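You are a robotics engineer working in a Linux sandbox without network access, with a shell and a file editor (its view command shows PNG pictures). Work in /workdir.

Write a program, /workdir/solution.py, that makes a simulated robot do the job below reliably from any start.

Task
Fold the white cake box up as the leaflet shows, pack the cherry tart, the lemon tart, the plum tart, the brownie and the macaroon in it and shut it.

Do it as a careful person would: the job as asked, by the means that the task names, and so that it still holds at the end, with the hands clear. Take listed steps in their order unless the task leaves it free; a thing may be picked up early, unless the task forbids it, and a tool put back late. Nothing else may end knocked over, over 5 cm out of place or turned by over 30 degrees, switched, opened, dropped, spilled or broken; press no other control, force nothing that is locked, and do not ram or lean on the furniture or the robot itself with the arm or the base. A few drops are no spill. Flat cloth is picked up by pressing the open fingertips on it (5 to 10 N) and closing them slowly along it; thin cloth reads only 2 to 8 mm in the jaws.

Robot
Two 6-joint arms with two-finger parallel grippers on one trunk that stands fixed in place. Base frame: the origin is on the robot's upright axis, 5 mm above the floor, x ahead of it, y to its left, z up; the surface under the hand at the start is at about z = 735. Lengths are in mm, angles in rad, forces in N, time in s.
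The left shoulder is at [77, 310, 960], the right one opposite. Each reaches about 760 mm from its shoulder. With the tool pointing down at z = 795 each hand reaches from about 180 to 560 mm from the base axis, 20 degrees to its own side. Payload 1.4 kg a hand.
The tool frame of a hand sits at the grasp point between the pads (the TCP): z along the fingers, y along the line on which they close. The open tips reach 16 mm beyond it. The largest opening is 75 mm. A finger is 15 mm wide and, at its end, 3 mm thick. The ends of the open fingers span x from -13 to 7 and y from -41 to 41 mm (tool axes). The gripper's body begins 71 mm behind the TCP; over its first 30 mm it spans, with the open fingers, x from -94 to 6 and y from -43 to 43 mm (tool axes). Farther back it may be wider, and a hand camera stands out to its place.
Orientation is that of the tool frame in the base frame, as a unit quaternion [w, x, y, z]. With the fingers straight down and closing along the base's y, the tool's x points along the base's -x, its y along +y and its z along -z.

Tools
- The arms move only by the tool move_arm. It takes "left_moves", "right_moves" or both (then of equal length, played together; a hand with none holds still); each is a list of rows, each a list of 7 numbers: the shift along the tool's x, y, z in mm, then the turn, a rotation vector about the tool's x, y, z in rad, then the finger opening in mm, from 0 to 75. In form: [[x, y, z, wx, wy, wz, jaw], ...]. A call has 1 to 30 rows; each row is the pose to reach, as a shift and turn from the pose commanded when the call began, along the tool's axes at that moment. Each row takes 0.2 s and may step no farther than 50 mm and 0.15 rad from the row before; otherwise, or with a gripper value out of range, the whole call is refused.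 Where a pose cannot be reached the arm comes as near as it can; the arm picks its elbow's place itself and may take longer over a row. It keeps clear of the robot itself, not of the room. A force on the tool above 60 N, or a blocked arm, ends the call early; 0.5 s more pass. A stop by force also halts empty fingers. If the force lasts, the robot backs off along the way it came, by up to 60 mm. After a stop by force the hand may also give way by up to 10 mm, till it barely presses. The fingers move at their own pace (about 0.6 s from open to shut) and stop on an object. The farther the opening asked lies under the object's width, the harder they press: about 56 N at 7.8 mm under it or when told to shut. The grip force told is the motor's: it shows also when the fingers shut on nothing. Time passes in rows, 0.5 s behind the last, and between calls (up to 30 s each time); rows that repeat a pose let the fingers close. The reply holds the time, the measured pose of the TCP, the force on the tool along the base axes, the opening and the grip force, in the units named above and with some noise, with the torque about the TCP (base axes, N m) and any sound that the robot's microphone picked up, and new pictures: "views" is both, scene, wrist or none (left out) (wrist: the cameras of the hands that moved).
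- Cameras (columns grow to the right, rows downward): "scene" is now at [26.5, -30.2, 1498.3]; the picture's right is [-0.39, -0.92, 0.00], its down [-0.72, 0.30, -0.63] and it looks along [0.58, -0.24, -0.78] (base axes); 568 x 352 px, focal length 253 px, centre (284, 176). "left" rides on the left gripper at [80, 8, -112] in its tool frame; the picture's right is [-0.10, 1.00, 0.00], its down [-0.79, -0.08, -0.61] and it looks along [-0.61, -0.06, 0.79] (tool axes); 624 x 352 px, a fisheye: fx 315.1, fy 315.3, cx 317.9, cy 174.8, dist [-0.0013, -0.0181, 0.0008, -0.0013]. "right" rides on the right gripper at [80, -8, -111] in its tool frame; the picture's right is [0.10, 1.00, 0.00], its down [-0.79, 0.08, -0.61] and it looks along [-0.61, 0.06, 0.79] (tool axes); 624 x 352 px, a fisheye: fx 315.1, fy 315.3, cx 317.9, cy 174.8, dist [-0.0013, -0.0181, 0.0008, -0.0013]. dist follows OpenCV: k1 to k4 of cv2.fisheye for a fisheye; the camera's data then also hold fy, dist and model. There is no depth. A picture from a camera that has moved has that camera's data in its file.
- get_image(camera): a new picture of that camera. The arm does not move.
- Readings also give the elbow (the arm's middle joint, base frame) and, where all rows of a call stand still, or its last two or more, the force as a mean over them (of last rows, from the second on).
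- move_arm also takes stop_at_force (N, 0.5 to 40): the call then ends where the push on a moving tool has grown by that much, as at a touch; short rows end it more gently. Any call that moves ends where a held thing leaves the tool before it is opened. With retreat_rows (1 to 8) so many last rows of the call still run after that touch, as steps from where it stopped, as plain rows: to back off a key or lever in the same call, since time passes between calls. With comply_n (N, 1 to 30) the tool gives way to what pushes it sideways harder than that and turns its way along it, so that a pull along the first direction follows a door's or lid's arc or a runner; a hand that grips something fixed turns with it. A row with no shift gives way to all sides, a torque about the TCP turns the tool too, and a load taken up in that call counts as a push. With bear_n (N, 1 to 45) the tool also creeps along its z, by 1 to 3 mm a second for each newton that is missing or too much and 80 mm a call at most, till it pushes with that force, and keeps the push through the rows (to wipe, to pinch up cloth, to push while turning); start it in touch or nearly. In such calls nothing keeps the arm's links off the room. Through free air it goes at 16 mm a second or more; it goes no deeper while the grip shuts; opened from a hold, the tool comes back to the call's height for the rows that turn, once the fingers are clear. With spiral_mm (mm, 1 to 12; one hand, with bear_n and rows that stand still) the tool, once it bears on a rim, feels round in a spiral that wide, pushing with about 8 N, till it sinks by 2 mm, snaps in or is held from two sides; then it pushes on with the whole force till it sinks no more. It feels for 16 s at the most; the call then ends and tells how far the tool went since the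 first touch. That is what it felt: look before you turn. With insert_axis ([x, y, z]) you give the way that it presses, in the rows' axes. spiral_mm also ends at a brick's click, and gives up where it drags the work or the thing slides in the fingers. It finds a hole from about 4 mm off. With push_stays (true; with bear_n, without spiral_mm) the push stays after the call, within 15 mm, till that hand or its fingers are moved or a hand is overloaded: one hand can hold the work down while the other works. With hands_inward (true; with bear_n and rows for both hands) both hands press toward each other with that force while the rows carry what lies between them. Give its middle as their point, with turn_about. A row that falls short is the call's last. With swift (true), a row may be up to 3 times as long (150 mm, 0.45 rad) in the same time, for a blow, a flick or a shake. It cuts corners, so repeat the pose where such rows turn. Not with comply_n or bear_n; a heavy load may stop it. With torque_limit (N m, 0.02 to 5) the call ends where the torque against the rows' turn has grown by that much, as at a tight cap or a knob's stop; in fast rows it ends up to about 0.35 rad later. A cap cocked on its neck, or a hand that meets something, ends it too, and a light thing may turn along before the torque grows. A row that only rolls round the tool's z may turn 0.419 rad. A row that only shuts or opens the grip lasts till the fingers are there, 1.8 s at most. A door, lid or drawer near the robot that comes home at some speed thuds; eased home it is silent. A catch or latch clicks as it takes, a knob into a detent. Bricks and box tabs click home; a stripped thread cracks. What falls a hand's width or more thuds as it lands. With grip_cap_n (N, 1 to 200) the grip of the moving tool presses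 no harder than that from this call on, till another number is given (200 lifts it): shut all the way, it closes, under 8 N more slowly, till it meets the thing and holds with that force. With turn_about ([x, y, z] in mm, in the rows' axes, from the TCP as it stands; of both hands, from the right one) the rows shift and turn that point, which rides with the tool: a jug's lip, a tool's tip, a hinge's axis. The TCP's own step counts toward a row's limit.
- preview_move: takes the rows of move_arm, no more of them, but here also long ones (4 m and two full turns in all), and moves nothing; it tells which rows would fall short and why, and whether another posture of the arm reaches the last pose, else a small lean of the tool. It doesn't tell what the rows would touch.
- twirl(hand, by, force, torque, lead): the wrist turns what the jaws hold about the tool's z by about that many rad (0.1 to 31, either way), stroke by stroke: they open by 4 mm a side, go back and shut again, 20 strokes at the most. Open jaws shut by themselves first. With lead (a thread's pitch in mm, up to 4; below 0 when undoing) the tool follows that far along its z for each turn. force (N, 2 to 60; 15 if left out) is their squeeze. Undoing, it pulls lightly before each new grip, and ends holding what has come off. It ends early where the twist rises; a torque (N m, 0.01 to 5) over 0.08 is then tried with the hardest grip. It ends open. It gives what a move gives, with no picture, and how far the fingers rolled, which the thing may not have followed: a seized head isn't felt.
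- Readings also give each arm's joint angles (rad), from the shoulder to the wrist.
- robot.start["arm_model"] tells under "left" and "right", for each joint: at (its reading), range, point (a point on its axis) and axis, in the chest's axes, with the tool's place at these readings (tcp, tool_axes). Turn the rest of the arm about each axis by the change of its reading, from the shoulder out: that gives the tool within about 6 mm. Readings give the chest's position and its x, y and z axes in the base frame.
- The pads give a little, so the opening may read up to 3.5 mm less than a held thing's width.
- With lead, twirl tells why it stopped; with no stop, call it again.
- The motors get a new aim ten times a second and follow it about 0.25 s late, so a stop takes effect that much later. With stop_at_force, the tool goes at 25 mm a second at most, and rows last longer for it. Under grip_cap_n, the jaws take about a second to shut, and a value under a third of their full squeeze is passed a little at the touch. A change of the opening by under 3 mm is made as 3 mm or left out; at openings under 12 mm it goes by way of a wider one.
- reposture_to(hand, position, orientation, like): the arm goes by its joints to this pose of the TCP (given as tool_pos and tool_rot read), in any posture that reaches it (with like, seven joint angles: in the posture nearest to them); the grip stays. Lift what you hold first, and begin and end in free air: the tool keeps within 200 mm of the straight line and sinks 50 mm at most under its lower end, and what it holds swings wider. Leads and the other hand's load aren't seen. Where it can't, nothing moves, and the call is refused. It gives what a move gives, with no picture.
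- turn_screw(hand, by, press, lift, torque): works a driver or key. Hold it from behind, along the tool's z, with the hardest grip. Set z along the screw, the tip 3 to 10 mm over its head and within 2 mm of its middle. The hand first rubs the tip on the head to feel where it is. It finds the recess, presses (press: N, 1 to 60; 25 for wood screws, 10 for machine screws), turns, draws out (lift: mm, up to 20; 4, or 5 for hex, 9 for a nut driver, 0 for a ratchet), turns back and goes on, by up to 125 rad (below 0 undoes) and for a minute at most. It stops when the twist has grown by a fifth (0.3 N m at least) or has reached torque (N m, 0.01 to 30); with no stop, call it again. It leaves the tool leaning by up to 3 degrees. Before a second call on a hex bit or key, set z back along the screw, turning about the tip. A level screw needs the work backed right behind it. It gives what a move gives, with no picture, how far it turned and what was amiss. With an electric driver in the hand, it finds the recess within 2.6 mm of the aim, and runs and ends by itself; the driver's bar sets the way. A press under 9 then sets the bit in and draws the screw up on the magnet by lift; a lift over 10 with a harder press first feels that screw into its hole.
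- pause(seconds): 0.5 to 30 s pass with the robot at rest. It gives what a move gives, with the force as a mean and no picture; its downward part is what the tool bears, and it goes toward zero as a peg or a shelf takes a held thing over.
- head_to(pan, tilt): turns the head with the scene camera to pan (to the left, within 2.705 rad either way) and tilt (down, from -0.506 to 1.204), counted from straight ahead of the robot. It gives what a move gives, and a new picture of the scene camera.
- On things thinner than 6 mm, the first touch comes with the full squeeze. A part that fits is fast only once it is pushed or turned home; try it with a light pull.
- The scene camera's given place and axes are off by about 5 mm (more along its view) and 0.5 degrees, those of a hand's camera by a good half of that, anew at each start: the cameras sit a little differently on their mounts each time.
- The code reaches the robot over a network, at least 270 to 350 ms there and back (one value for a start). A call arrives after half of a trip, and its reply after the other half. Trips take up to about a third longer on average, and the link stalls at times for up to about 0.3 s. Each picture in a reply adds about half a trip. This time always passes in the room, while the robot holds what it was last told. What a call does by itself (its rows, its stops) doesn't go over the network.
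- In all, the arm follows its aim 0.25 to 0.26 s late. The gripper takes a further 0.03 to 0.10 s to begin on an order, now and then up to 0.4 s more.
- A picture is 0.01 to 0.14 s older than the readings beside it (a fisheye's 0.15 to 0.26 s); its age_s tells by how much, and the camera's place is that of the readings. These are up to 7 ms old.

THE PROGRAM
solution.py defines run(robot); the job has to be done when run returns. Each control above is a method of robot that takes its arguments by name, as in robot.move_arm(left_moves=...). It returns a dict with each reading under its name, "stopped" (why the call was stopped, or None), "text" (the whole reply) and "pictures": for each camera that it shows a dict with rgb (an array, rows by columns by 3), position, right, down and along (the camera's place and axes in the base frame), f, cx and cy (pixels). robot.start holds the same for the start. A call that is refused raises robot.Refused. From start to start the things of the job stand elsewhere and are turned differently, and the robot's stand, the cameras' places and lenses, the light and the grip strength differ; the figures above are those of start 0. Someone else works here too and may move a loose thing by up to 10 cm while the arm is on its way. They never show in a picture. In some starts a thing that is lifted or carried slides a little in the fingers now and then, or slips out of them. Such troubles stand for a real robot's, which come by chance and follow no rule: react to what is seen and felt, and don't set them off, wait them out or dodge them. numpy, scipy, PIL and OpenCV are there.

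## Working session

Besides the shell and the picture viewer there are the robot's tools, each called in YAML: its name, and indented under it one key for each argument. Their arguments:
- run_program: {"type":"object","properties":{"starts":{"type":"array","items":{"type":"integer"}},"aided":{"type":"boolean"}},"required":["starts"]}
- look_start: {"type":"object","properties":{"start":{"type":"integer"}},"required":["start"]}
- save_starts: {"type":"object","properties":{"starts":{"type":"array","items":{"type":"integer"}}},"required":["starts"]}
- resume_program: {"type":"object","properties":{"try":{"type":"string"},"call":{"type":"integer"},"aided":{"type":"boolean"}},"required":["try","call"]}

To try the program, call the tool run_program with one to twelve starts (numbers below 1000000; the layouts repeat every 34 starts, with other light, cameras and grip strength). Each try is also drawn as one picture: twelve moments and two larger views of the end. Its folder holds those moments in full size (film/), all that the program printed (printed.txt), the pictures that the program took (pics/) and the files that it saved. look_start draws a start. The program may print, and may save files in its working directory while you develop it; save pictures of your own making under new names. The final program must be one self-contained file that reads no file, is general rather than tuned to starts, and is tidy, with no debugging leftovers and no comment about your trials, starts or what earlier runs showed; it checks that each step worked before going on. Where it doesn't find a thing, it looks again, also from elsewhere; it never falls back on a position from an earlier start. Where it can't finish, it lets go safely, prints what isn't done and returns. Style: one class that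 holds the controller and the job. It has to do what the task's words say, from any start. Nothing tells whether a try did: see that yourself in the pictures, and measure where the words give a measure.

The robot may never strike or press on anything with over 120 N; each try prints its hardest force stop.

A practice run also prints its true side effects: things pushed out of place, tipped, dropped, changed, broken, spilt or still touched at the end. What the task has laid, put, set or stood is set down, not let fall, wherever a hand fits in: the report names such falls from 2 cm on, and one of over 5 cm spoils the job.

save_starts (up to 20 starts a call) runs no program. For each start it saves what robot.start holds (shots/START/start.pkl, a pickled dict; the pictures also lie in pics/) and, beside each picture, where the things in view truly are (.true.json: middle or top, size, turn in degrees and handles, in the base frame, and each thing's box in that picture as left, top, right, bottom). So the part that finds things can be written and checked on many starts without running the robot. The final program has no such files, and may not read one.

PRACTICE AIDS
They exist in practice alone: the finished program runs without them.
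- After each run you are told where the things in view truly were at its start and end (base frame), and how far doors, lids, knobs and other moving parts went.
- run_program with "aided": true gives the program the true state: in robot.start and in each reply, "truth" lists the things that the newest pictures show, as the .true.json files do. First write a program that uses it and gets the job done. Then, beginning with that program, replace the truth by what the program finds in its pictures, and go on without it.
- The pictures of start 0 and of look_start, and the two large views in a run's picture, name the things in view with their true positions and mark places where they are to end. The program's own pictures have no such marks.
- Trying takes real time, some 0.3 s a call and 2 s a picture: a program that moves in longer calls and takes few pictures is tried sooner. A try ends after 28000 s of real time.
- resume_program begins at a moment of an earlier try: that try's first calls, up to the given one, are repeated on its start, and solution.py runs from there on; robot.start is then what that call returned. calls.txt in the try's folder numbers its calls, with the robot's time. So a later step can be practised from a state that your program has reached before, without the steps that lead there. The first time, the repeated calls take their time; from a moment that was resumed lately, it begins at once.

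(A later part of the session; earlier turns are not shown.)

```bash
cd /workdir && python3 - <<'E'
p='dev/p4_fold.py'; s=open(p).read()
a=s.index("    def bend(self"); b=s.index("    # ------------------------------------------------------------------ holding the card down")
s=s[:a]+'''    def approach(self, name, stance, target):
        """Brings a hand over a flap. Returns the stroke to make and the maker of its waypoints."""
        def plan():
            length, start, extent, height = self.profile(name)
            inset = min(48. if name == 'front' else 36., 68 - extent)
            at = partial(self.astride, self.crease(name), stance, inset)
            return at(0, 75, max(height + 20, 58)), self.stroke(length, inset, max(0., start), target + start - self.angle(name)), at

        if np.linalg.norm(gap(self.goal[stance.hand].pose, plan()[0].pose) * [1, 1, .3, 100, 100, 100]) > 25:
            self.hover(stance.hand, lambda: plan()[0])
        return plan()

    def prise(self, name, stance, misses):
        """Lifts a flat flap by friction on its edge, with the outer fingertip starting on the table. Returns as bend does.

        The top of the front wall is pinched gently, or the crease next to it would bend in its stead.
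        """
        above, ((_, width, start), *path), at = self.approach(name, stance, 90)
        hand, gentle, spare = stance.hand, name == 'top', at.args[2] - 10
        firm = not gentle and self.off_trunk(hand, at(HEEL, 75, press=PRESS + 6, share=.5)) > 2
        pressing = partial(at, jaw=75, press=PRESS + 6 * firm, share=.5)
        self.move(**{hand: [above, at(HEEL, 75, 10), at(HEEL, 75, 2)._replace(speed=30), pressing(HEEL)]}, speed=100)
        first = self.level_on(hand, pressing, self.crease(name)[:3, 0])
        ways = [pressing(first + 6.5 * part, share=.5 - .2 * part)._replace(jaw=width - spare)
                for part in np.linspace(-.25, 1, 21).clip(0) ** 1.5]
        path = [point for point in path if first + 7 < point[0] and (gentle or point[0] < 17)]
        ways += [pressing(tilt, jaw=jaw, share=.35 * (1 - tilt / TILT))._replace(jaw=jaw - spare) for tilt, jaw, _ in path]
        self.move(**{hand: ways}, speed=20, grip=(9 if gentle else 22) * (1, 1.2, .85)[misses % 3])
        return path[-1][2] - start + self.angle(name), at

    def bend(self, name, stance, target):
        """One stroke on a flap that stands off the table; it stays held. Returns the angle planned and the maker of the waypoints."""
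        above, ((_, width, start), *path), at = self.approach(name, stance, target)
        _, last_jaw, last_angle = path[-1]
        reached, low = last_angle - start + self.angle(name), name not in ('front', 'top') and start < 20
        through, spare = reached > target - 3, 9 + 9 * low
        ways = [above._replace(speed=100), at(0, 75, 5)._replace(speed=100), at(0, 75, -1)._replace(speed=30), at(0, 75, press=PRESS),
                *[at(0, width, press=PRESS)._replace(jaw=width - spare)] * 5]
        for tilt, jaw, angle in path:
            pinch = jaw - spare * (angle < last_angle - 5 or not through)
            ways.append(at(tilt, jaw, press=PRESS)._replace(jaw=float(np.clip(pinch, last_jaw * through, 75))))
        self.move(**{stance.hand: ways}, speed=45 - 15 * low, hold=8 if through else 1, grip=8 if name == 'top' else 13 + 2 * low)
        return reached, at

    def unbend(self, hand, at, height):
        """Lets a bent flap go, rises and takes pictures."""
        jaw, tilt = self.reading[hand + '_gripper_width'], np.degrees(np.linalg.norm(gap(at(0, 75).pose, self.goal[hand].pose)[3:]))
        ways = [at(tilt - 4, min(jaw + 15, 75), press=PRESS), at(tilt / 2, min(max(jaw + 15, 65), 75), press=PRESS / 2),
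                at(0, 75, press=8), at(0, 75, 3), at(0, 75, height)]
        return self.move(**{hand: ways}, speed=90, hold=2, grip=200, views='both')

    def fold_flap(self, name, stance):
        """Strokes a flap till it is seen to rest steeply enough."""
        target, enough = FOLDS[name.rstrip('RL')]
        self.calibrate(stance.hand)
        self.park(OTHER[stance.hand])
        misses = 0
        for _ in range(12):
            before = self.angle(name)
            if before >= enough or misses > 3:
                break
            if name != 'front' and before < FLAT + 9 * (misses > 0):
                reached, at = self.prise(name, stance, misses + self.failures)
            else:
                reached, at = self.bend(name, stance, target)
            reply = self.unbend(stance.hand, at, 90 if name == 'front' else 65)
            self.loosen(**{name: (max(before, SET * (min(reached, 145) - FLEX)), 8)})
            self.see(reply, name, highest=self.angle(name) + 16)
            misses = (misses + 1) * (self.angle(name) < before + 2)
        if self.angle(name) < enough:
            raise Trouble('a flap springs back too far')

'''+s[b:]
open(p,'w').write(s)
p='dev/dbg.py'; s=open(p).read()
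s=s.replace("""    def level_on(s""","""    def prise(s,name,st,*a):
        r=super().prise(name,st,*a); s.say(f"  bend {name} plan {r[0]:.0f} lift {s.reading[st.hand+'_gripper_width']:.0f} {s.reading[st.hand+'_grasp_force']}"); return r
    def level_on(s""")
open(p,'w').write(s)
p='dev/p8_job.py'; s=open(p).read()
a=s.index("    def let_go("); b=s.index("    def look_again")
s=s[:a]+'''    def let_go(self):
        """Takes both hands off the work and parks them. Returns those that could not be parked."""
        hands = sorted(HANDS, key=lambda each: np.linalg.norm(self.goal[each].push[:3]))
        for hand in hands * 3:
            if hand in hands:
                with suppress(Trouble, self.robot.Refused):
                    self.lift_off(hand)
                    hands.remove(hand)
        return hands

'''+s[b:]
s=s.replace("""else 'The box is folded, packed and shut.')
        self.let_go()""","""else 'The box is folded, packed and shut.')
        for hand in self.let_go():
            print(f'The {hand} hand could not be parked.')""")
open(p,'w').write(s)
E
dev/part.sh 090_29 155 'right wing' 'the flap'
```

```text
(no output)
```

resume_program:
  try: "090_start29"
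  call: 155
  aided: true

```text
start 29: the program ran to its end; ended at 874 s after 68 calls; force stops 0; side effects: none; picture: runs/119_start29/film.png
truly, at the start (base frame, mm): white cake box middle [478.0, -219.0, 743.0], turned 169.0 degrees; cherry tart middle [523.0, 82.0, 765.0], turned -128.0 degrees; white cake box inside top [478.0, -220.0, 745.0], turned 169.0 degrees; lemon tart middle [573.0, 145.0, 765.0], turned -91.0 degrees; plum tart middle [623.0, 207.0, 765.0], turned -54.0 degrees; brownie middle [604.0, 63.0, 766.0], turned -120.0 degrees; macaroon middle [660.0, 134.0, 766.0], turned -128.0 degrees; white cake box right front ear middle [383.0, -90.0, 743.0], turned to 0.0 degrees (shut 90.0, open 0.0); white cake box right side middle [363.0, -197.0, 743.0], turned to 0.0 degrees (shut 90.0, open 0.0); white cake box right back ear middle [344.0, -302.0, 743.0], turned to 0.0 degrees (shut 90.0, open 0.0); white cake box front wall middle [498.0, -113.0, 743.0], turned to -0.0 degrees (shut 90.0, open 0.0); white cake box wall top middle [502.0, -90.0, 743.0], turned to -0.0 degrees (shut 90.0, open 0.0); white cake box inner wall middle [507.0, -67.0, 743.0], turned to 0.0 degrees (shut 90.0, open 0.0); white cake box back wall middle [458.0, -324.0, 743.0], turned to -0.0 degrees (shut 90.0, open 0.0); white cake box right lid wing middle [333.0, -407.0, 743.0], turned to 0.0 degrees (shut 90.0, open 0.0); white cake box left front ear middle [613.0, -133.0, 743.0], turned to 0.0 degrees (shut 90.0, open 0.0)
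truly, at the end (base frame, mm): white cake box middle [486.0, -222.0, 743.0], turned 171.0 degrees; cherry tart middle [523.0, 82.0, 765.0], turned -128.0 degrees; white cake box inside top [486.0, -224.0, 745.0], turned 171.0 degrees; lemon tart middle [573.0, 145.0, 765.0], turned -91.0 degrees; plum tart middle [623.0, 207.0, 765.0], turned -54.0 degrees; brownie middle [604.0, 63.0, 766.0], turned -120.0 degrees; macaroon middle [660.0, 134.0, 766.0], turned -128.0 degrees; white cake box lid flap middle [440.0, -517.0, 757.0], turned to 60.3 degrees (shut 90.0, open 0.0); white cake box lid middle [454.0, -429.0, 743.0], turned to 0.0 degrees (shut 90.0, open 0.0); white cake box right lid wing middle [361.0, -417.0, 759.0], turned to 86.6 degrees (shut 90.0, open 0.0); white cake box left lid wing middle [545.0, -446.0, 759.0], turned to 88.4 degrees (shut 90.0, open 0.0); white cake box back wall middle [470.0, -328.0, 743.0], turned to -0.0 degrees (shut 90.0, open 0.0); white cake box right back ear middle [400.0, -294.0, 764.0], turned to 87.6 degrees (shut 90.0, open 0.0); white cake box left back ear middle [546.0, -317.0, 764.0], turned to 87.1 degrees (shut 90.0, open 0.0); white cake box right side middle [390.0, -207.0, 764.0], turned to 88.4 degrees (shut 90.0, open 0.0); white cake box left side middle [582.0, -237.0, 764.0], turned to 88.4 degrees (shut 90.0, open 0.0)
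truly, parts that move: white cake box right front ear turns from 90 (shut) to 0 (open) degrees: 0 at the start, 0 to 89.5 on the way, 89.5 at the end; white cake box right side turns from 90 (shut) to 0 (open) degrees: 0 at the start, 0 to 88.5 on the way, 88.4 at the end; white cake box right back ear turns from 90 (shut) to 0 (open) degrees: 0 at the start, 0 to 87.6 on the way, 87.6 at the end; white cake box front wall turns from 90 (shut) to 0 (open) degrees: -0 at the start, -0 to 89.3 on the way, 89.3 at the end; white cake box wall top turns from 90 (shut) to 0 (open) degrees: -0 at the start, -0 to 80.8 on the way, 80.8 at the end; white cake box inner wall turns from 90 (shut) to 0 (open) degrees: 0 at the start, 0 to 98.1 on the way, 98.1 at the end; white cake box back wall turns from 90 (shut) to 0 (open) degrees: -0 at the start, -0.1 to -0 on the way, -0 at the end; white cake box right lid wing turns from 90 (shut) to 0 (open) degrees: 0 at the start, 0 to 156.2 on the way, 86.6 at the end
```

```bash
cd /workdir && python3 dev/fl.py 119; grep -h 'moved\|FAIL' runs/119*/notes.txt | cut -c1-60; dev/nt.sh 100_31 150 170; cat dev/fake.py | head -40
```

```text
t29
wingR 155 r+1/0/0 (-2.3 12:-4)w41g0>1 (-3.0 12:3)w41g0>4 (-3.0 10:4)w61g16>13>38>85
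wingL 188 r-1/-25/0 (-2.3 11:-12)w40g0>3 (-3.0 11:4)w60g16>11>48>89
flap 211 r-1/0/0 (-3.0 11:-1)w63g17>13>60
175   see 0.76 wingR=4 moved [-4.8  0.9 -0.1]  ERR box[-4.1 
183   see 0.78 wingR=13 moved [-5.2  0.6 -0.3]  ERR box[-4.3
185   see 0.76 wingR=38 moved [4.2 1.4 1.7]  ERR box[-4.1 -7
198   see 0.69 wingL=3 moved [ 3.  -1.1 -0.1]  ERR box[-2.5 
220   see 0.73 flap=13 moved [-0.3 -4.5  0.1]  ERR box[-4.3 
150 see 0.73 ERR front 28/46
152 bend front plan 84 jaw 52 w 52 g 0.1
153 see 0.61 top=76 
154 [[-44, 39], [1, -4]] -44 F [3. 6. 17.] w 59.6 g 0.0 [90, 16, 84, 91, 91, 77, 77] [406.0, -46.0, 733.0] 0 tab -44.0/42.3
155 [[-44, 39], [1, -4]] -44 F [4. 6. 19.] w 59.4 g 0.0 [88, 16, 85, 89, 89, 77, 77] [405.0, -46.0, 733.0] 0 tab -45.2/42.2
156 [[-38, -1], [1, -13]] -18 F [-1. 3. 30.] w 38.7 g 29.1 [89, 23, 110, 89, 89, 82, 82] [406.0, -46.0, 733.0] 0 tab -53.6/21.2
157 [[-50, 39], [-4, -2]] -41 F [-4. 12. 12.] w 59.5 g 2.6 [80, 18, 82, 88, 87, 81, 79] [406.0, -46.0, 733.0] 0 tab -50.7/48.9
158 !! stopped in row 20 (left hand): the held thing left the tool; the commanded roll_down
159 [[-25, -6], [-2, -13]] -17 F [-3. 5. 33.] w 22.0 g 2.8 [90, 34, 125, 90, 90, 87, 87] [400.0, -49.0, 733.0] 0 tab -68.1/9.1
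160 [[-25, 4], [-2, -3]] -18 F [4. 1. 15.] w 22.1 g 2.4 [90, 34, 125, 90, 90, 87, 87] [400.0, -49.0, 733.0] 0 tab -67.9/9.1
161 !! right hand out of reach, approached as far as the arm can: row 1 (row 1: the arm would meet the other arm; short by 30.0 mm and 0.017 rad) park
161 FAIL a move ended early (out of reach) ['double_wall:1385', 'roll_down:1336', 'park:602', 'travel:596', 'move:465']
162 !! right hand out of reach, approached as far as the arm can: row 1 (row 1: the arm would meet the other arm; short by 41.0 mm and 0.017 rad) park
164 !! left hand out of reach, approached as far as the arm can: row 6 (row 6: the arm would meet the other arm; short by 33.0 mm and 0.0 rad) park
168 !! heard: thud look_again
168 see 0.73 front=43 inner=5 moved [-18.6 30.9 2.3] ERR front 43/51 ERR sideR 88/81 ERR fearR 90/81 ERR sideL 84/79 ERR fearL 90/78
168 SLIDE [388.8 -1.6 176.2] -> [430. -175. 201.]
168 grip (sideR r+1/0/0) 15 of 15
"""kinematic stand-in for the robot, to catch slips in the code before a real try"""
import sys,pickle,copy; sys.path.insert(0,'/workdir'); sys.path.insert(0,'/workdir/dev')
import numpy as np, json, os
import solution as S
import glob
def scene_reply(n):
    f=f'/workdir/shots/{n%34}/parked.pkl'
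    if not os.path.exists(f):
        for g in sorted(glob.glob('/workdir/runs/0[5-9]*/log.pkl')+glob.glob('/workdir/runs/[1-9]*/log.pkl')):
            if int(g.split('start')[1].split('/')[0])%34==n%34:
                r=[r for k,r,e in pickle.load(open(g,'rb')) if k=='head_to']
                if r: pickle.dump(r[0],open(f,'wb')); break
    return pickle.load(open(f,'rb'))
class FDev(S.Dev):
    def calibrate(s,h): pass
class Fake:
    Dev=FDev
    def head_to(s,**k): return {**s.rep(),'pictures':scene_reply(s.n)['pictures']}
    get_image=head_to
    class Refused(Exception): pass
    fake=True
    def __init__(s,n):
        s.n=n; n%=34; s.cap={}
        s.start=pickle.load(open(f'/workdir/shots/{n}/start.pkl','rb'))
        s.start['truth']=[t for c in('scene','left','right') for t in json.load(open(f'/workdir/shots/{n}/pics/000_{c}.true.json'))['things']]
        s.r={k:v for k,v in s.start.items() if k!='pictures'}; s.k=S.CakeBoxPacker(s); s.T={h:s.k.forward(h,s.k.aim[h])[0] for h in S.HANDS}; s.a=dict(s.k.aim); s.r['t']=0.
        if hasattr(S,'STATE'):
            import base64,zlib; st=pickle.loads(zlib.decompress(base64.b64decode(S.STATE))); s.r=dict(st['reading'],text='',stopped=None); s.T={h:s.k.forward(h,st['aim'][h])[0] for h in S.HANDS}; s.a=dict(st['aim'])
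    def rep(s): return {**s.r,'pictures':{}}
    def move_arm(s,views=None,**kw):
        for h in S.HANDS:
            rows=kw.get(h+'_moves')
            if not rows: continue
            s.cap[h]=kw.get('grip_cap_n',s.cap.get(h))
            assert len(rows)<=30; prev=np.eye(4); n=len(rows)
            for r in rows:
                M=S.pose(S.rotation(r[3:6]),r[:3]); g=S.gap(prev,M); prev=M
                assert np.linalg.norm(g[:3])<=50 and np.linalg.norm(g[3:])<=.15,g
                assert 0<=r[6]<=75
                S.SPAN+=[[-.06],[.06]]; q=s.k.solve(h,s.T[h]@M); S.SPAN-=[[-.06],[.06]]
```

```bash
cd /workdir && grep -h 'out of reach, app' runs/*/notes.txt runs/*/printed.txt | sed -E 's/.*arm can: //' | cut -c1-110 | awk '{k=$1 $3 $5 $6 $7 $8 $9; if(!(k in s)){s[k]=1; print}}' | head -14; python3 - <<'E'
import pickle
L=pickle.load(open('/workdir/runs/100_start31/log.pkl','rb'))
for n,r,e in L[160:166]:
    print(e['n'],e['tag'],{k:len(v) for k,v in e['args'].items() if 'moves' in k},r['left_tool_pos'],r['right_tool_pos'],[l[:260] for l in r['text'].split('\n') if 'reach' in l or 'row' in l])
E
```

```text
row 11 (row 11: joint 6 at its end (1 is at the shoulder); short by 5.0 mm and 0.122 rad) hover
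row 19 (row 19: joint 4 at its end (1 is at the shoulder); short by 20.0 mm and 0.07 rad) park
row 1 (row 1: the arm would meet the other arm; short by 30.0 mm and 0.017 rad) park
160 attempt/double_wall/roll_down {'left_moves': 12, 'right_moves': 12} [449.3, 15.5, 749.3] [362.4, 19.5, 820.9] []
161 double_wall/roll_down/park {'right_moves': 22} [449.3, 15.5, 749.3] [362.8, 19.7, 822.5] ['right hand out of reach, approached as far as the arm can: row 1 (row 1: the arm would meet the other arm; short by 30.0 mm and 0.017 rad)']
162 let_go/lift_off/park {'right_moves': 24} [449.3, 15.5, 749.3] [362.8, 19.7, 822.5] ['right hand out of reach, approached as far as the arm can: row 1 (row 1: the arm would meet the other arm; short by 41.0 mm and 0.017 rad)']
163 failed/let_go/lift_off {'left_moves': 5} [450.7, 10.3, 754.8] [362.8, 19.7, 822.5] []
164 let_go/lift_off/park {'left_moves': 22} [437.9, 60.1, 879.3] [377.4, 43.2, 860.4] ['left hand out of reach, approached as far as the arm can: row 6 (row 6: the arm would meet the other arm; short by 33.0 mm and 0.0 rad)']
165 work/attempt/look_again {'right_moves': 20} [420.3, 52.0, 903.5] [353.6, -85.8, 887.5] []
```

```bash
cd /workdir && python3 - <<'E'
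p='dev/p4_fold.py'; s=open(p).read()
s=s.replace("""        self.move(**{hand: [roll[-1]._replace(push=roll[-1].push / 3)],
                     holder.hand: [*[back(75, press=PRESS)] * 3, back(75, press=6), back(75, 4), held(TILT, 75, 70)]}, speed=80)""","""        away = [*[back(75, press=PRESS)] * 3, back(75, press=6), back(75, 4), self.astride(self.crease('front'), holder, 95, TILT, 75, 65)]
        self.move(**{hand: [roll[-1]._replace(push=roll[-1].push / 3)], holder.hand: away}, speed=80)""")
s=s.replace("for _ in range(12):\n            before","for _ in range(14):\n            before").replace("misses > 3:","misses > 4:")
open(p,'w').write(s)
E
grep -c "holder, 95" dev/p4_fold.py; dev/mk.sh; W=300 dev/fk.sh 31 | tail -5
```

```text
1
== 31:  55 SLIDE [423.1 -1.9 195.5] -> [ 415. -125. 193.];128 SLIDE [ 415. -125. 193.] -> [460. 50. 177.];191 SLIDE [460. 50. 177.] -> [ 430. -175. 209.];208 SLIDE [ 430. -175. 209.] -> [415. -25. 185.];269 END t 921 cpu 58;
```

run_program:
  starts: [19,23,29,31,27,30]
  aided: true

```text
start 19: the program ran to its end; ended at 271 s after 70 calls; force stops 0; side effects: cake box on the floor; picture: runs/120_start19/film.png
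truly, at the start (base frame, mm): white cake box middle [480.0, -255.0, 745.0], turned 159.0 degrees; cherry tart middle [415.0, 105.0, 767.0], turned -130.0 degrees; white cake box inside top [479.0, -257.0, 747.0], turned 159.0 degrees; lemon tart middle [467.0, 166.0, 767.0], turned -93.0 degrees; plum tart middle [520.0, 226.0, 767.0], turned -56.0 degrees; brownie middle [495.0, 84.0, 768.0], turned -122.0 degrees; macaroon middle [554.0, 152.0, 768.0], turned -130.0 degrees; white cake box right front ear middle [410.0, -111.0, 745.0], turned to 0.0 degrees (shut 90.0, open 0.0); white cake box right side middle [371.0, -213.0, 745.0], turned to 0.0 degrees (shut 90.0, open 0.0); cooling board middle [496.0, 142.0, 750.0], turned -40.0 degrees; white cake box right back ear middle [332.0, -312.0, 745.0], turned to 0.0 degrees (shut 90.0, open 0.0); white cake box front wall middle [519.0, -155.0, 745.0], turned to -0.0 degrees (shut 90.0, open 0.0); white cake box wall top middle [528.0, -133.0, 745.0], turned to -0.0 degrees (shut 90.0, open 0.0); white cake box inner wall middle [536.0, -111.0, 745.0], turned to 0.0 degrees (shut 90.0, open 0.0); white cake box back wall middle [441.0, -355.0, 745.0], turned to -0.0 degrees (shut 90.0, open 0.0); white cake box right lid wing middle [303.0, -414.0, 745.0], turned to 0.0 degrees (shut 90.0, open 0.0)
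truly, at the end (base frame, mm): white cake box middle [142.0, -366.0, 27.0], turned -60.0 degrees; cherry tart middle [415.0, 105.0, 767.0], turned -130.0 degrees; white cake box inside top [141.0, -367.0, 25.0], turned -60.0 degrees; lemon tart middle [467.0, 166.0, 767.0], turned -93.0 degrees; plum tart middle [520.0, 226.0, 767.0], turned -56.0 degrees; brownie middle [495.0, 84.0, 768.0], turned -122.0 degrees; macaroon middle [554.0, 152.0, 768.0], turned -130.0 degrees
truly, parts that move: white cake box right front ear turns from 90 (shut) to 0 (open) degrees: 0 at the start, -22.3 to 0 on the way, -4.9 at the end; white cake box right side turns from 90 (shut) to 0 (open) degrees: 0 at the start, 0 to 144.3 on the way, 78.9 at the end; white cake box right back ear turns from 90 (shut) to 0 (open) degrees: 0 at the start, -22.2 to 0 on the way, -4.9 at the end; white cake box front wall turns from 90 (shut) to 0 (open) degrees: -0 at the start, -0 to 0.4 on the way, 0.3 at the end; white cake box wall top turns from 90 (shut) to 0 (open) degrees: -0 at the start, -0 to -0 on the way, -0 at the end; white cake box inner wall turns from 90 (shut) to 0 (open) degrees: 0 at the start, 0 to 0 on the way, 0 at the end; white cake box back wall turns from 90 (shut) to 0 (open) degrees: -0 at the start, -0 to 0.1 on the way, 0.1 at the end; white cake box right lid wing turns from 90 (shut) to 0 (open) degrees: 0 at the start, 0 to 0 on the way, 0 at the end
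Not done: fold the other side up, fold the right back ear in, fold the left back ear in, fold the right front ear in, fold the left front ear in, crease the top of the front wall, fold the front wall up, roll the inner wall over and lock its tabs, fold the right wing in, fold the left wing in, fold the flap in, fold the back wall up, bring the box to where it can be shut, pack the cherry tart, pack the lemon tart, pack the plum tart, pack the brownie, pack the macaroon, shut the lid.

start 23: the program ran to its end; ended at 986 s after 228 calls; force stops 1, the hardest at 60 N; side effects: none; picture: runs/120_start23/film.png
truly, at the start (base frame, mm): white cake box middle [480.0, -284.0, 743.0], turned 166.0 degrees; cherry tart middle [494.0, 191.0, 764.0], turned 84.0 degrees; white cake box inside top [480.0, -286.0, 744.0], turned 166.0 degrees; lemon tart middle [485.0, 111.0, 764.0], turned 121.0 degrees; plum tart middle [476.0, 32.0, 764.0], turned 158.0 degrees; brownie middle [416.0, 164.0, 765.0], turned 92.0 degrees; macaroon middle [406.0, 74.0, 766.0], turned 84.0 degrees; white cake box right front ear middle [394.0, -149.0, 743.0], turned to 0.0 degrees (shut 90.0, open 0.0); white cake box right side middle [367.0, -255.0, 743.0], turned to 0.0 degrees (shut 90.0, open 0.0); white cake box wall top middle [513.0, -157.0, 743.0], turned to -0.0 degrees (shut 90.0, open 0.0); white cake box inner wall middle [519.0, -134.0, 743.0], turned to 0.0 degrees (shut 90.0, open 0.0); white cake box front wall middle [507.0, -180.0, 743.0], turned to -0.0 degrees (shut 90.0, open 0.0); cooling board middle [448.0, 115.0, 747.0], turned 174.0 degrees; white cake box right back ear middle [340.0, -358.0, 743.0], turned to 0.0 degrees (shut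 90.0, open 0.0); white cake box back wall middle [453.0, -388.0, 743.0], turned to -0.0 degrees (shut 90.0, open 0.0); white cake box left front ear middle [621.0, -208.0, 743.0], turned to 0.0 degrees (shut 90.0, open 0.0)
truly, at the end (base frame, mm): white cake box middle [440.0, -252.0, 743.0], turned 166.0 degrees; cherry tart middle [494.0, 191.0, 764.0], turned 84.0 degrees; white cake box inside top [440.0, -253.0, 744.0], turned 166.0 degrees; lemon tart middle [485.0, 111.0, 764.0], turned 121.0 degrees; plum tart middle [476.0, 32.0, 764.0], turned 158.0 degrees; brownie middle [416.0, 164.0, 765.0], turned 92.0 degrees; macaroon middle [406.0, 74.0, 766.0], turned 84.0 degrees; white cake box right lid wing middle [299.0, -435.0, 758.0], turned to 84.0 degrees (shut 90.0, open 0.0); white cake box lid flap middle [369.0, -542.0, 757.0], turned to 61.0 degrees (shut 90.0, open 0.0); white cake box lid middle [390.0, -455.0, 743.0], turned to -0.0 degrees (shut 90.0, open 0.0); white cake box right back ear middle [348.0, -316.0, 764.0], turned to 87.1 degrees (shut 90.0, open 0.0); white cake box back wall middle [414.0, -356.0, 743.0], turned to -0.0 degrees (shut 90.0, open 0.0); white cake box left lid wing middle [480.0, -480.0, 758.0], turned to 86.3 degrees (shut 90.0, open 0.0); white cake box right side middle [346.0, -229.0, 763.0], turned to 88.6 degrees (shut 90.0, open 0.0); white cake box left back ear middle [492.0, -350.0, 764.0], turned to 89.0 degrees (shut 90.0, open 0.0); white cake box left side middle [534.0, -275.0, 763.0], turned to 88.6 degrees (shut 90.0, open 0.0)
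truly, parts that move: white cake box right front ear turns from 90 (shut) to 0 (open) degrees: 0 at the start, -12.1 to 148.9 on the way, 89.5 at the end; white cake box right side turns from 90 (shut) to 0 (open) degrees: 0 at the start, 0 to 140.1 on the way, 88.6 at the end; white cake box wall top turns from 90 (shut) to 0 (open) degrees: -0 at the start, -0.1 to 125.1 on the way, 84 at the end; white cake box inner wall turns from 90 (shut) to 0 (open) degrees: 0 at the start, -1.1 to 110.6 on the way, 94.9 at the end; white cake box front wall turns from 90 (shut) to 0 (open) degrees: -0 at the start, -0.4 to 91.5 on the way, 89.3 at the end; white cake box right back ear turns from 90 (shut) to 0 (open) degrees: 0 at the start, -12 to 164.9 on the way, 87.1 at the end; white cake box back wall turns from 90 (shut) to 0 (open) degrees: -0 at the start, -1 to 0.6 on the way, -0 at the end; white cake box left front ear turns from 90 (shut) to 0 (open) degrees: 0 at the start, -16.7 to 154.3 on the way, 84.3 at the end
Not done: fold the back wall up, bring the box to where it can be shut, pack the cherry tart, pack the lemon tart, pack the plum tart, pack the brownie, pack the macaroon, shut the lid.

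start 29: the program ran to its end; ended at 1137 s after 284 calls; force stops 0; side effects: none; picture: runs/120_start29/film.png
truly, at the start (base frame, mm): white cake box middle [478.0, -219.0, 743.0], turned 169.0 degrees; cherry tart middle [523.0, 82.0, 765.0], turned -128.0 degrees; white cake box inside top [478.0, -220.0, 745.0], turned 169.0 degrees; lemon tart middle [573.0, 145.0, 765.0], turned -91.0 degrees; plum tart middle [623.0, 207.0, 765.0], turned -54.0 degrees; brownie middle [604.0, 63.0, 766.0], turned -120.0 degrees; macaroon middle [660.0, 134.0, 766.0], turned -128.0 degrees; white cake box right front ear middle [383.0, -90.0, 743.0], turned to 0.0 degrees (shut 90.0, open 0.0); white cake box right side middle [363.0, -197.0, 743.0], turned to 0.0 degrees (shut 90.0, open 0.0); white cake box right back ear middle [344.0, -302.0, 743.0], turned to 0.0 degrees (shut 90.0, open 0.0); white cake box front wall middle [498.0, -113.0, 743.0], turned to -0.0 degrees (shut 90.0, open 0.0); white cake box wall top middle [502.0, -90.0, 743.0], turned to -0.0 degrees (shut 90.0, open 0.0); white cake box inner wall middle [507.0, -67.0, 743.0], turned to 0.0 degrees (shut 90.0, open 0.0); white cake box back wall middle [458.0, -324.0, 743.0], turned to -0.0 degrees (shut 90.0, open 0.0); white cake box right lid wing middle [333.0, -407.0, 743.0], turned to 0.0 degrees (shut 90.0, open 0.0); white cake box left front ear middle [613.0, -133.0, 743.0], turned to 0.0 degrees (shut 90.0, open 0.0)
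truly, at the end (base frame, mm): white cake box middle [420.0, -71.0, 743.0], turned -175.0 degrees; white cake box inside top [420.0, -73.0, 745.0], turned -175.0 degrees; white cake box right back ear middle [353.0, -160.0, 764.0], turned to 89.3 degrees (shut 90.0, open 0.0); white cake box back wall middle [427.0, -158.0, 764.0], turned to 87.1 degrees (shut 90.0, open 0.0)
truly, parts that move: white cake box right front ear turns from 90 (shut) to 0 (open) degrees: 0 at the start, -16.6 to 146.2 on the way, 89.5 at the end; white cake box right side turns from 90 (shut) to 0 (open) degrees: 0 at the start, 0 to 141.9 on the way, 89.5 at the end; white cake box right back ear turns from 90 (shut) to 0 (open) degrees: 0 at the start, -16.6 to 172 on the way, 89.3 at the end; white cake box front wall turns from 90 (shut) to 0 (open) degrees: -0 at the start, -0.1 to 91 on the way, 89.3 at the end; white cake box wall top turns from 90 (shut) to 0 (open) degrees: -0 at the start, -0.1 to 128.2 on the way, 90.2 at the end; white cake box inner wall turns from 90 (shut) to 0 (open) degrees: 0 at the start, -1.2 to 109.5 on the way, 89 at the end; white cake box back wall turns from 90 (shut) to 0 (open) degrees: -0 at the start, -1.7 to 90.7 on the way, 87.1 at the end; white cake box right lid wing turns from 90 (shut) to 0 (open) degrees: 0 at the start, 0 to 154 on the way, 87.3 at the end
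The box is folded, packed and shut.

start 31: the program ran to its end; ended at 1218 s after 293 calls; force stops 0; side effects: none; picture: runs/120_start31/film.png
truly, at the start (base frame, mm): white cake box middle [410.0, -6.0, 733.0], turned -164.0 degrees; cherry tart middle [317.0, 404.0, 754.0], turned 107.0 degrees; white cake box inside top [411.0, -7.0, 734.0], turned -164.0 degrees; lemon tart middle [339.0, 327.0, 754.0], turned 144.0 degrees; plum tart middle [361.0, 250.0, 754.0], turned -179.0 degrees; brownie middle [255.0, 349.0, 755.0], turned 115.0 degrees; macaroon middle [280.0, 262.0, 756.0], turned 107.0 degrees; white cake box right front ear middle [268.0, 67.0, 733.0], turned to 0.0 degrees (shut 90.0, open 0.0); white cake box right side middle [297.0, -38.0, 733.0], turned to 0.0 degrees (shut 90.0, open 0.0); white cake box front wall middle [381.0, 97.0, 733.0], turned to -0.0 degrees (shut 90.0, open 0.0); white cake box wall top middle [374.0, 120.0, 733.0], turned to -0.0 degrees (shut 90.0, open 0.0); white cake box inner wall middle [368.0, 143.0, 733.0], turned to 0.0 degrees (shut 90.0, open 0.0); white cake box right back ear middle [327.0, -140.0, 733.0], turned to 0.0 degrees (shut 90.0, open 0.0); cooling board middle [304.0, 316.0, 737.0], turned -163.0 degrees; white cake box back wall middle [440.0, -109.0, 733.0], turned to -0.0 degrees (shut 90.0, open 0.0); white cake box left front ear middle [493.0, 131.0, 733.0], turned to 0.0 degrees (shut 90.0, open 0.0)
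truly, at the end (base frame, mm): white cake box middle [420.0, 135.0, 733.0], turned -161.0 degrees; cherry tart middle [478.0, 122.0, 745.0], turned 49.0 degrees; white cake box inside top [420.0, 134.0, 734.0], turned -161.0 degrees; lemon tart middle [455.0, 186.0, 745.0], turned 70.0 degrees; plum tart middle [385.0, 83.0, 745.0], turned 167.0 degrees; brownie middle [362.0, 151.0, 746.0], turned 135.0 degrees; macaroon middle [424.0, 131.0, 747.0], turned -177.0 degrees; cooling board middle [303.0, 318.0, 737.0], turned -163.0 degrees; white cake box wall top middle [392.0, 214.0, 774.0], turned to 87.6 degrees (shut 90.0, open 0.0); white cake box front wall middle [391.0, 217.0, 753.0], turned to 89.3 degrees (shut 90.0, open 0.0); white cake box inner wall middle [393.0, 211.0, 754.0], turned to 91.4 degrees (shut 90.0, open 0.0); white cake box right side middle [328.0, 103.0, 753.0], turned to 89.7 degrees (shut 90.0, open 0.0)
truly, parts that move: white cake box right front ear turns from 90 (shut) to 0 (open) degrees: 0 at the start, -21.6 to 147.5 on the way, 89.5 at the end; white cake box right side turns from 90 (shut) to 0 (open) degrees: 0 at the start, 0 to 144 on the way, 89.7 at the end; white cake box front wall turns from 90 (shut) to 0 (open) degrees: -0 at the start, -0.1 to 91 on the way, 89.3 at the end; white cake box wall top turns from 90 (shut) to 0 (open) degrees: -0 at the start, -0.1 to 122.7 on the way, 87.6 at the end; white cake box inner wall turns from 90 (shut) to 0 (open) degrees: 0 at the start, -1.2 to 107 on the way, 91.4 at the end; white cake box right back ear turns from 90 (shut) to 0 (open) degrees: 0 at the start, -21.6 to 166.9 on the way, 89.5 at the end; white cake box back wall turns from 90 (shut) to 0 (open)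 degrees: -0 at the start, -0.4 to 91 on the way, 36.7 at the end; white cake box left front ear turns from 90 (shut) to 0 (open) degrees: 0 at the start, -14.7 to 149.5 on the way, 89.5 at the end
Not done: shut the lid.

start 27: the program ran to its end; ended at 1269 s after 291 calls; force stops 0; side effects: cake board was pushed out of place; picture: runs/120_start27/film.png
truly, at the start (base frame, mm): white cake box middle [490.0, 3.0, 751.0], turned -142.0 degrees; cherry tart middle [563.0, 430.0, 773.0], turned 101.0 degrees; white cake box inside top [491.0, 2.0, 753.0], turned -142.0 degrees; lemon tart middle [577.0, 351.0, 773.0], turned 138.0 degrees; plum tart middle [591.0, 273.0, 773.0], turned 175.0 degrees; brownie middle [496.0, 381.0, 774.0], turned 109.0 degrees; macaroon middle [512.0, 293.0, 774.0], turned 101.0 degrees; white cake box right front ear middle [331.0, 16.0, 751.0], turned to -0.0 degrees (shut 90.0, open 0.0); white cake box right side middle [398.0, -69.0, 751.0], turned to -0.0 degrees (shut 90.0, open 0.0); white cake box wall top middle [409.0, 106.0, 751.0], turned to 0.0 degrees (shut 90.0, open 0.0); white cake box inner wall middle [395.0, 125.0, 751.0], turned to 0.0 degrees (shut 90.0, open 0.0); white cake box front wall middle [424.0, 87.0, 751.0], turned to -0.1 degrees (shut 90.0, open 0.0); white cake box right back ear middle [464.0, -153.0, 751.0], turned to 0.0 degrees (shut 90.0, open 0.0); cooling board middle [541.0, 344.0, 756.0], turned -169.0 degrees; white cake box left front ear middle [515.0, 161.0, 751.0], turned to -0.0 degrees (shut 90.0, open 0.0); white cake box back wall middle [556.0, -81.0, 751.0], turned to -0.0 degrees (shut 90.0, open 0.0)
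truly, at the end (base frame, mm): white cake box middle [444.0, 188.0, 751.0], turned 169.0 degrees; cherry tart middle [485.0, 146.0, 764.0], turned 41.0 degrees; white cake box inside top [444.0, 186.0, 753.0], turned 169.0 degrees; lemon tart middle [496.0, 204.0, 764.0], turned 49.0 degrees; plum tart middle [388.0, 154.0, 764.0], turned 129.0 degrees; brownie middle [396.0, 226.0, 765.0], turned 44.0 degrees; macaroon middle [445.0, 181.0, 765.0], turned 67.0 degrees; white cake box wall top middle [460.0, 270.0, 792.0], turned to 90.3 degrees (shut 90.0, open 0.0); white cake box right side middle [350.0, 206.0, 772.0], turned to 89.6 degrees (shut 90.0, open 0.0); white cake box front wall middle [461.0, 273.0, 772.0], turned to 89.3 degrees (shut 90.0, open 0.0); white cake box inner wall middle [460.0, 266.0, 772.0], turned to 88.7 degrees (shut 90.0, open 0.0); cooling board middle [550.0, 395.0, 756.0], turned -176.0 degrees; white cake box right back ear middle [357.0, 120.0, 772.0], turned to 89.9 degrees (shut 90.0, open 0.0)
truly, parts that move: white cake box right front ear turns from 90 (shut) to 0 (open) degrees: -0 at the start, -19.5 to 147.7 on the way, 89.5 at the end; white cake box right side turns from 90 (shut) to 0 (open) degrees: -0 at the start, -0 to 143 on the way, 89.6 at the end; white cake box wall top turns from 90 (shut) to 0 (open) degrees: 0 at the start, 0 to 127.9 on the way, 90.3 at the end; white cake box inner wall turns from 90 (shut) to 0 (open) degrees: 0 at the start, -1.3 to 108.1 on the way, 88.7 at the end; white cake box front wall turns from 90 (shut) to 0 (open) degrees: -0.1 at the start, -0.1 to 93.5 on the way, 89.3 at the end; white cake box right back ear turns from 90 (shut) to 0 (open) degrees: 0 at the start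, -19.4 to 172 on the way, 89.9 at the end; white cake box left front ear turns from 90 (shut) to 0 (open) degrees: -0 at the start, -16.8 to 146.3 on the way, 89.5 at the end; white cake box back wall turns from 90 (shut) to 0 (open) degrees: -0 at the start, -1.4 to 90.7 on the way, 26.5 at the end
Not done: shut the lid.

start 30: the program ran to its end; ended at 1124 s after 257 calls; force stops 0; side effects: none; picture: runs/120_start30/film.png
truly, at the start (base frame, mm): white cake box middle [485.0, -19.0, 738.0], turned -168.0 degrees; cherry tart middle [411.0, 355.0, 759.0], turned 155.0 degrees; white cake box inside top [486.0, -21.0, 740.0], turned -168.0 degrees; lemon tart middle [483.0, 320.0, 759.0], turned -168.0 degrees; plum tart middle [555.0, 286.0, 759.0], turned -131.0 degrees; brownie middle [411.0, 272.0, 761.0], turned 163.0 degrees; macaroon middle [492.0, 233.0, 761.0], turned 155.0 degrees; white cake box right front ear middle [349.0, 64.0, 738.0], turned to 0.0 degrees (shut 90.0, open 0.0); white cake box right side middle [370.0, -42.0, 738.0], turned to 0.0 degrees (shut 90.0, open 0.0); white cake box right back ear middle [392.0, -147.0, 738.0], turned to 0.0 degrees (shut 90.0, open 0.0); white cake box front wall middle [464.0, 86.0, 738.0], turned to -0.0 degrees (shut 90.0, open 0.0); white cake box wall top middle [459.0, 110.0, 738.0], turned to -0.0 degrees (shut 90.0, open 0.0); white cake box inner wall middle [454.0, 133.0, 738.0], turned to 0.0 degrees (shut 90.0, open 0.0); cooling board middle [468.0, 287.0, 743.0], turned -115.0 degrees; white cake box back wall middle [507.0, -124.0, 738.0], turned to -0.0 degrees (shut 90.0, open 0.0); white cake box right lid wing middle [422.0, -248.0, 738.0],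 turned to 0.0 degrees (shut 90.0, open 0.0)
truly, at the end (base frame, mm): white cake box inside top [423.0, -72.0, 740.0], turned -175.0 degrees; cooling board middle [468.0, 287.0, 743.0], turned -115.0 degrees; white cake box right back ear middle [357.0, -160.0, 759.0], turned to 89.3 degrees (shut 90.0, open 0.0); white cake box back wall middle [431.0, -158.0, 759.0], turned to 87.1 degrees (shut 90.0, open 0.0)
truly, parts that move: white cake box right front ear turns from 90 (shut) to 0 (open) degrees: 0 at the start, -16.4 to 151.9 on the way, 89.5 at the end; white cake box right side turns from 90 (shut) to 0 (open) degrees: 0 at the start, 0 to 143.8 on the way, 89.7 at the end; white cake box right back ear turns from 90 (shut) to 0 (open) degrees: 0 at the start, -16.7 to 166.5 on the way, 89.3 at the end; white cake box front wall turns from 90 (shut) to 0 (open) degrees: -0 at the start, -0.1 to 92 on the way, 89.3 at the end; white cake box wall top turns from 90 (shut) to 0 (open) degrees: -0 at the start, -0 to 123.3 on the way, 85.7 at the end; white cake box inner wall turns from 90 (shut) to 0 (open) degrees: 0 at the start, 0 to 106.9 on the way, 93.4 at the end; white cake box back wall turns from 90 (shut) to 0 (open) degrees: -0 at the start, -1 to 90.7 on the way, 87.1 at the end; white cake box right lid wing turns from 90 (shut) to 0 (open) degrees: 0 at the start, 0 to 154.5 on the way, 87.4 at the end
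The box is folded, packed and shut.
```

```bash
cd /workdir; dev/sm.sh 120; python3 dev/fl.py 120
```

```text
== 120_start19: slides 0
 58 !! heard: thud unbend
 58 FAIL the box does not look as it should ['<lambda>:1942', 'fold_flap:1183', 'see:2047', 'see:881']
 64 FAIL the box is not seen as it should be ['look_again:1970']
 68 FAIL the box is not seen as it should be ['look_again:1970']
 69 FAIL there is no place at which the arms reach the box ['make_room:2059', 'make_room:1609', 'drag:2063', 'drag:1550']
 70 END t 270 cpu 35
Not done: fold the other side up, fold the right back ear in, fold the left back ear in, fold the ri
== 120_start23: slides 3
147 !! stopped in row 6 (left hand): the force on the tool passed its limit at 60 roll_down
147 FAIL a move ended early (stopped in row 6 (left hand): the force on the tool passed its limit at 60 N (the readings ['double_wall:1396', 'roll_down:1339', 'move:465']
171 !! heard: click, click park
219 FAIL the arms do not reach ['make_room:2059', 'make_room:1614']
221 FAIL the arms do not reach ['make_room:2059', 'make_room:1614']
224 FAIL there is no place at which the arms reach the box ['make_room:2059', 'make_room:1609', 'drag:2063', 'drag:1550']
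227 FAIL the arms do not reach ['make_room:2059', 'make_room:1614']
228 END t 986 cpu 154
Not done: fold the back wall up, bring the box to where it can be shut, pack the cherry tart, pack t
== 120_start27: slides 5
121 FAIL the left arm cannot reach a pose ['double_wall:1396', 'roll_down:1336', 'move:438', 'aims:423']
139 !! heard: click, click squeeze_home
252 FAIL the macaroon slipped out of the jaws ['pack:1809']
262 FAIL the jaws did not close on the macaroon ['pack:1805', 'take:1783']
280 FAIL the box does not look as it should ['shut:1921', 'bring_down:1909', 'see:2047', 'see:881']
285 FAIL the box is not seen as it should be ['look_again:1970']
289 FAIL the box is not seen as it should be ['look_again:1970']
291 FAIL the box is not seen as it should be ['look_again:1970']
291 END t 1269 cpu 148
Not done: shut the lid.
== 120_start29: slides 2
136 !! heard: click, click squeeze_home
254 FAIL the macaroon slipped out of the jaws ['pack:1809']
284 END t 1136 cpu 94
The box is folded, packed and shut.
== 120_start30: slides 5
127 !! heard: click, click squeeze_home
257 END t 1123 cpu 125
The box is folded, packed and shut.
== 120_start31: slides 5
148 !! heard: click, click squeeze_home
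283 FAIL the flap did not go in behind the front wall ['shut:1921', 'bring_down:1910', 'tuck:1895']
289 FAIL the box is not seen as it should be ['look_again:1970']
290 FAIL there is no place at which the arms reach the box ['make_room:2059', 'make_room:1609', 'drag:2063', 'drag:1550']
293 FAIL the box is not seen as it should be ['look_again:1970']
293 END t 1218 cpu 132
Not done: shut the lid.
t19
sideR 8 r+1/0/0) (-3.0 9:-4)w63g17>10>29>48>80
sideL 27 r+1/50/0) (-2.3 9:-10)w64g17>1 (-2.3 9:-10)w61g28>1 (-2.3 10:-9)w66g16>50
t23
sideR 7 r+1/25/22) (-2.3 9:-7)w61g18>7 (-2.3 9:-1)w61g21>11>33>78
sideL 37 r+1/0/0) (-1.6 16:-9)w65g19>10>28>43>76>81
top 112 r+1/0/0 (-3.0 P24 13:6)w60g5>13>21>28>38>68
front 131 r+1/0/0>12>30
front 139 l+1/-45/24)>53
front 155 l+1/-45/24)>90
wingR 174 r+1/25/0 (-2.3 10:-4)w62g18>11>40>83
wingL 189 r+1/0/0 (-1.6 16:-9)w63g21>15>42>87
flap 206 r-1/0/0 (-3.7 13:5)w63g17>13>44>60
t27
sideR 7 l-1/25/12) (-2.3 7:0)w54g14>6 (-3.0 11:2)w52g12>11>28>50>80
sideL 32 l+1/-25/22) (-4.4 11:3)w52g12>7 (-4.4 12:4)w51g10>12>29>76>83
top 96 r+1/0/0 (-3.7 P24 10:2)w59g7>12>17>22>33>70
front 114 r+1/0/0>26
front 116 l+1/45/0)>39
front 126 l+1/-45/12)>90
wingR 144 r+1/0/0 (-2.3 9:-3)w58g10>10>39>84
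wingL 164 r+1/0/0 (-3.0 13:-11)w54g0>13>39>88
flap 179 r-1/0/0 (-3.0 10:0)w57g13>13>56
t29
sideR 8 r-1/0/0) (-2.3 9:-7)w63g17>9>25>44>76>81
sideL 30 r-1/50/22) (-3.0 11:4)w60g11>8>25>47>78
top 89 r+1/0/0 (-2.3 P24 10:-0)w49g0>5 (-3.7 P24 10:2)w52g6>10>17>23>33>44>71
front 119 r+1/0/0>16>34
front 123 l+1/45/0)>90
wingR 139 r-1/0/0 (-3.0 10:-1)w40g0>0 (-3.0 10:-5)w39g0>9>34>86
wingL 163 r+1/0/0 (-2.3 11:-11)w49g0>7 (-2.3 12:-12)w59g14>18>80>90
flap 188 r-1/0/0 (-3.7 11:-2)w59g11>14>52
t30
sideR 7 l-1/50/22) (-3.0 10:3)w61g20>8>30>79
sideL 27 r+1/0/0) (-3.0 10:-11)w56g9>11>28>37>79
top 80 r+1/0/0 (-2.3 P24 8:-1)w53g7>10>19>28>40>71
front 100 r+1/0/0>13>24>36
front 111 l+1/45/0)>90
wingR 135 r+1/0/0 (-2.3 11:-2)w59g16>9>39>86
wingL 151 r+1/-25/22 (-2.3 10:-9)w61g15>14>40>88
flap 169 r-1/0/0 (-5.1 11:2)w50g15>16>56
t31
sideL 7 l+1/0/22) (-3.0 10:-0)w52g11>7 (-3.0 10:-1)w50g10>11>29>77>84
sideR 42 r+1/25/22) (-1.6 7:-4)w55g16>6 (-1.6 8:-2)w53g14>9>30>80
top 109 r+1/0/0 (-2.3 P24 11:2)w53g5>9>16>20>27>34>69
front 131 r+1/0/0>14>21>41
front 137 l+1/45/0)>89
wingR 151 r-1/-25/22 (-3.0 9:-4)w57g14>16>56>92
wingL 171 r+1/0/0 (-3.0 16:-5)w38g0>1 (-3.0 17:-3)w38g0>6 (-2.3 17:-8)w50g10>20>83
flap 201 r-1/0/0 (-5.1 15:6)w42g11>16>60
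```

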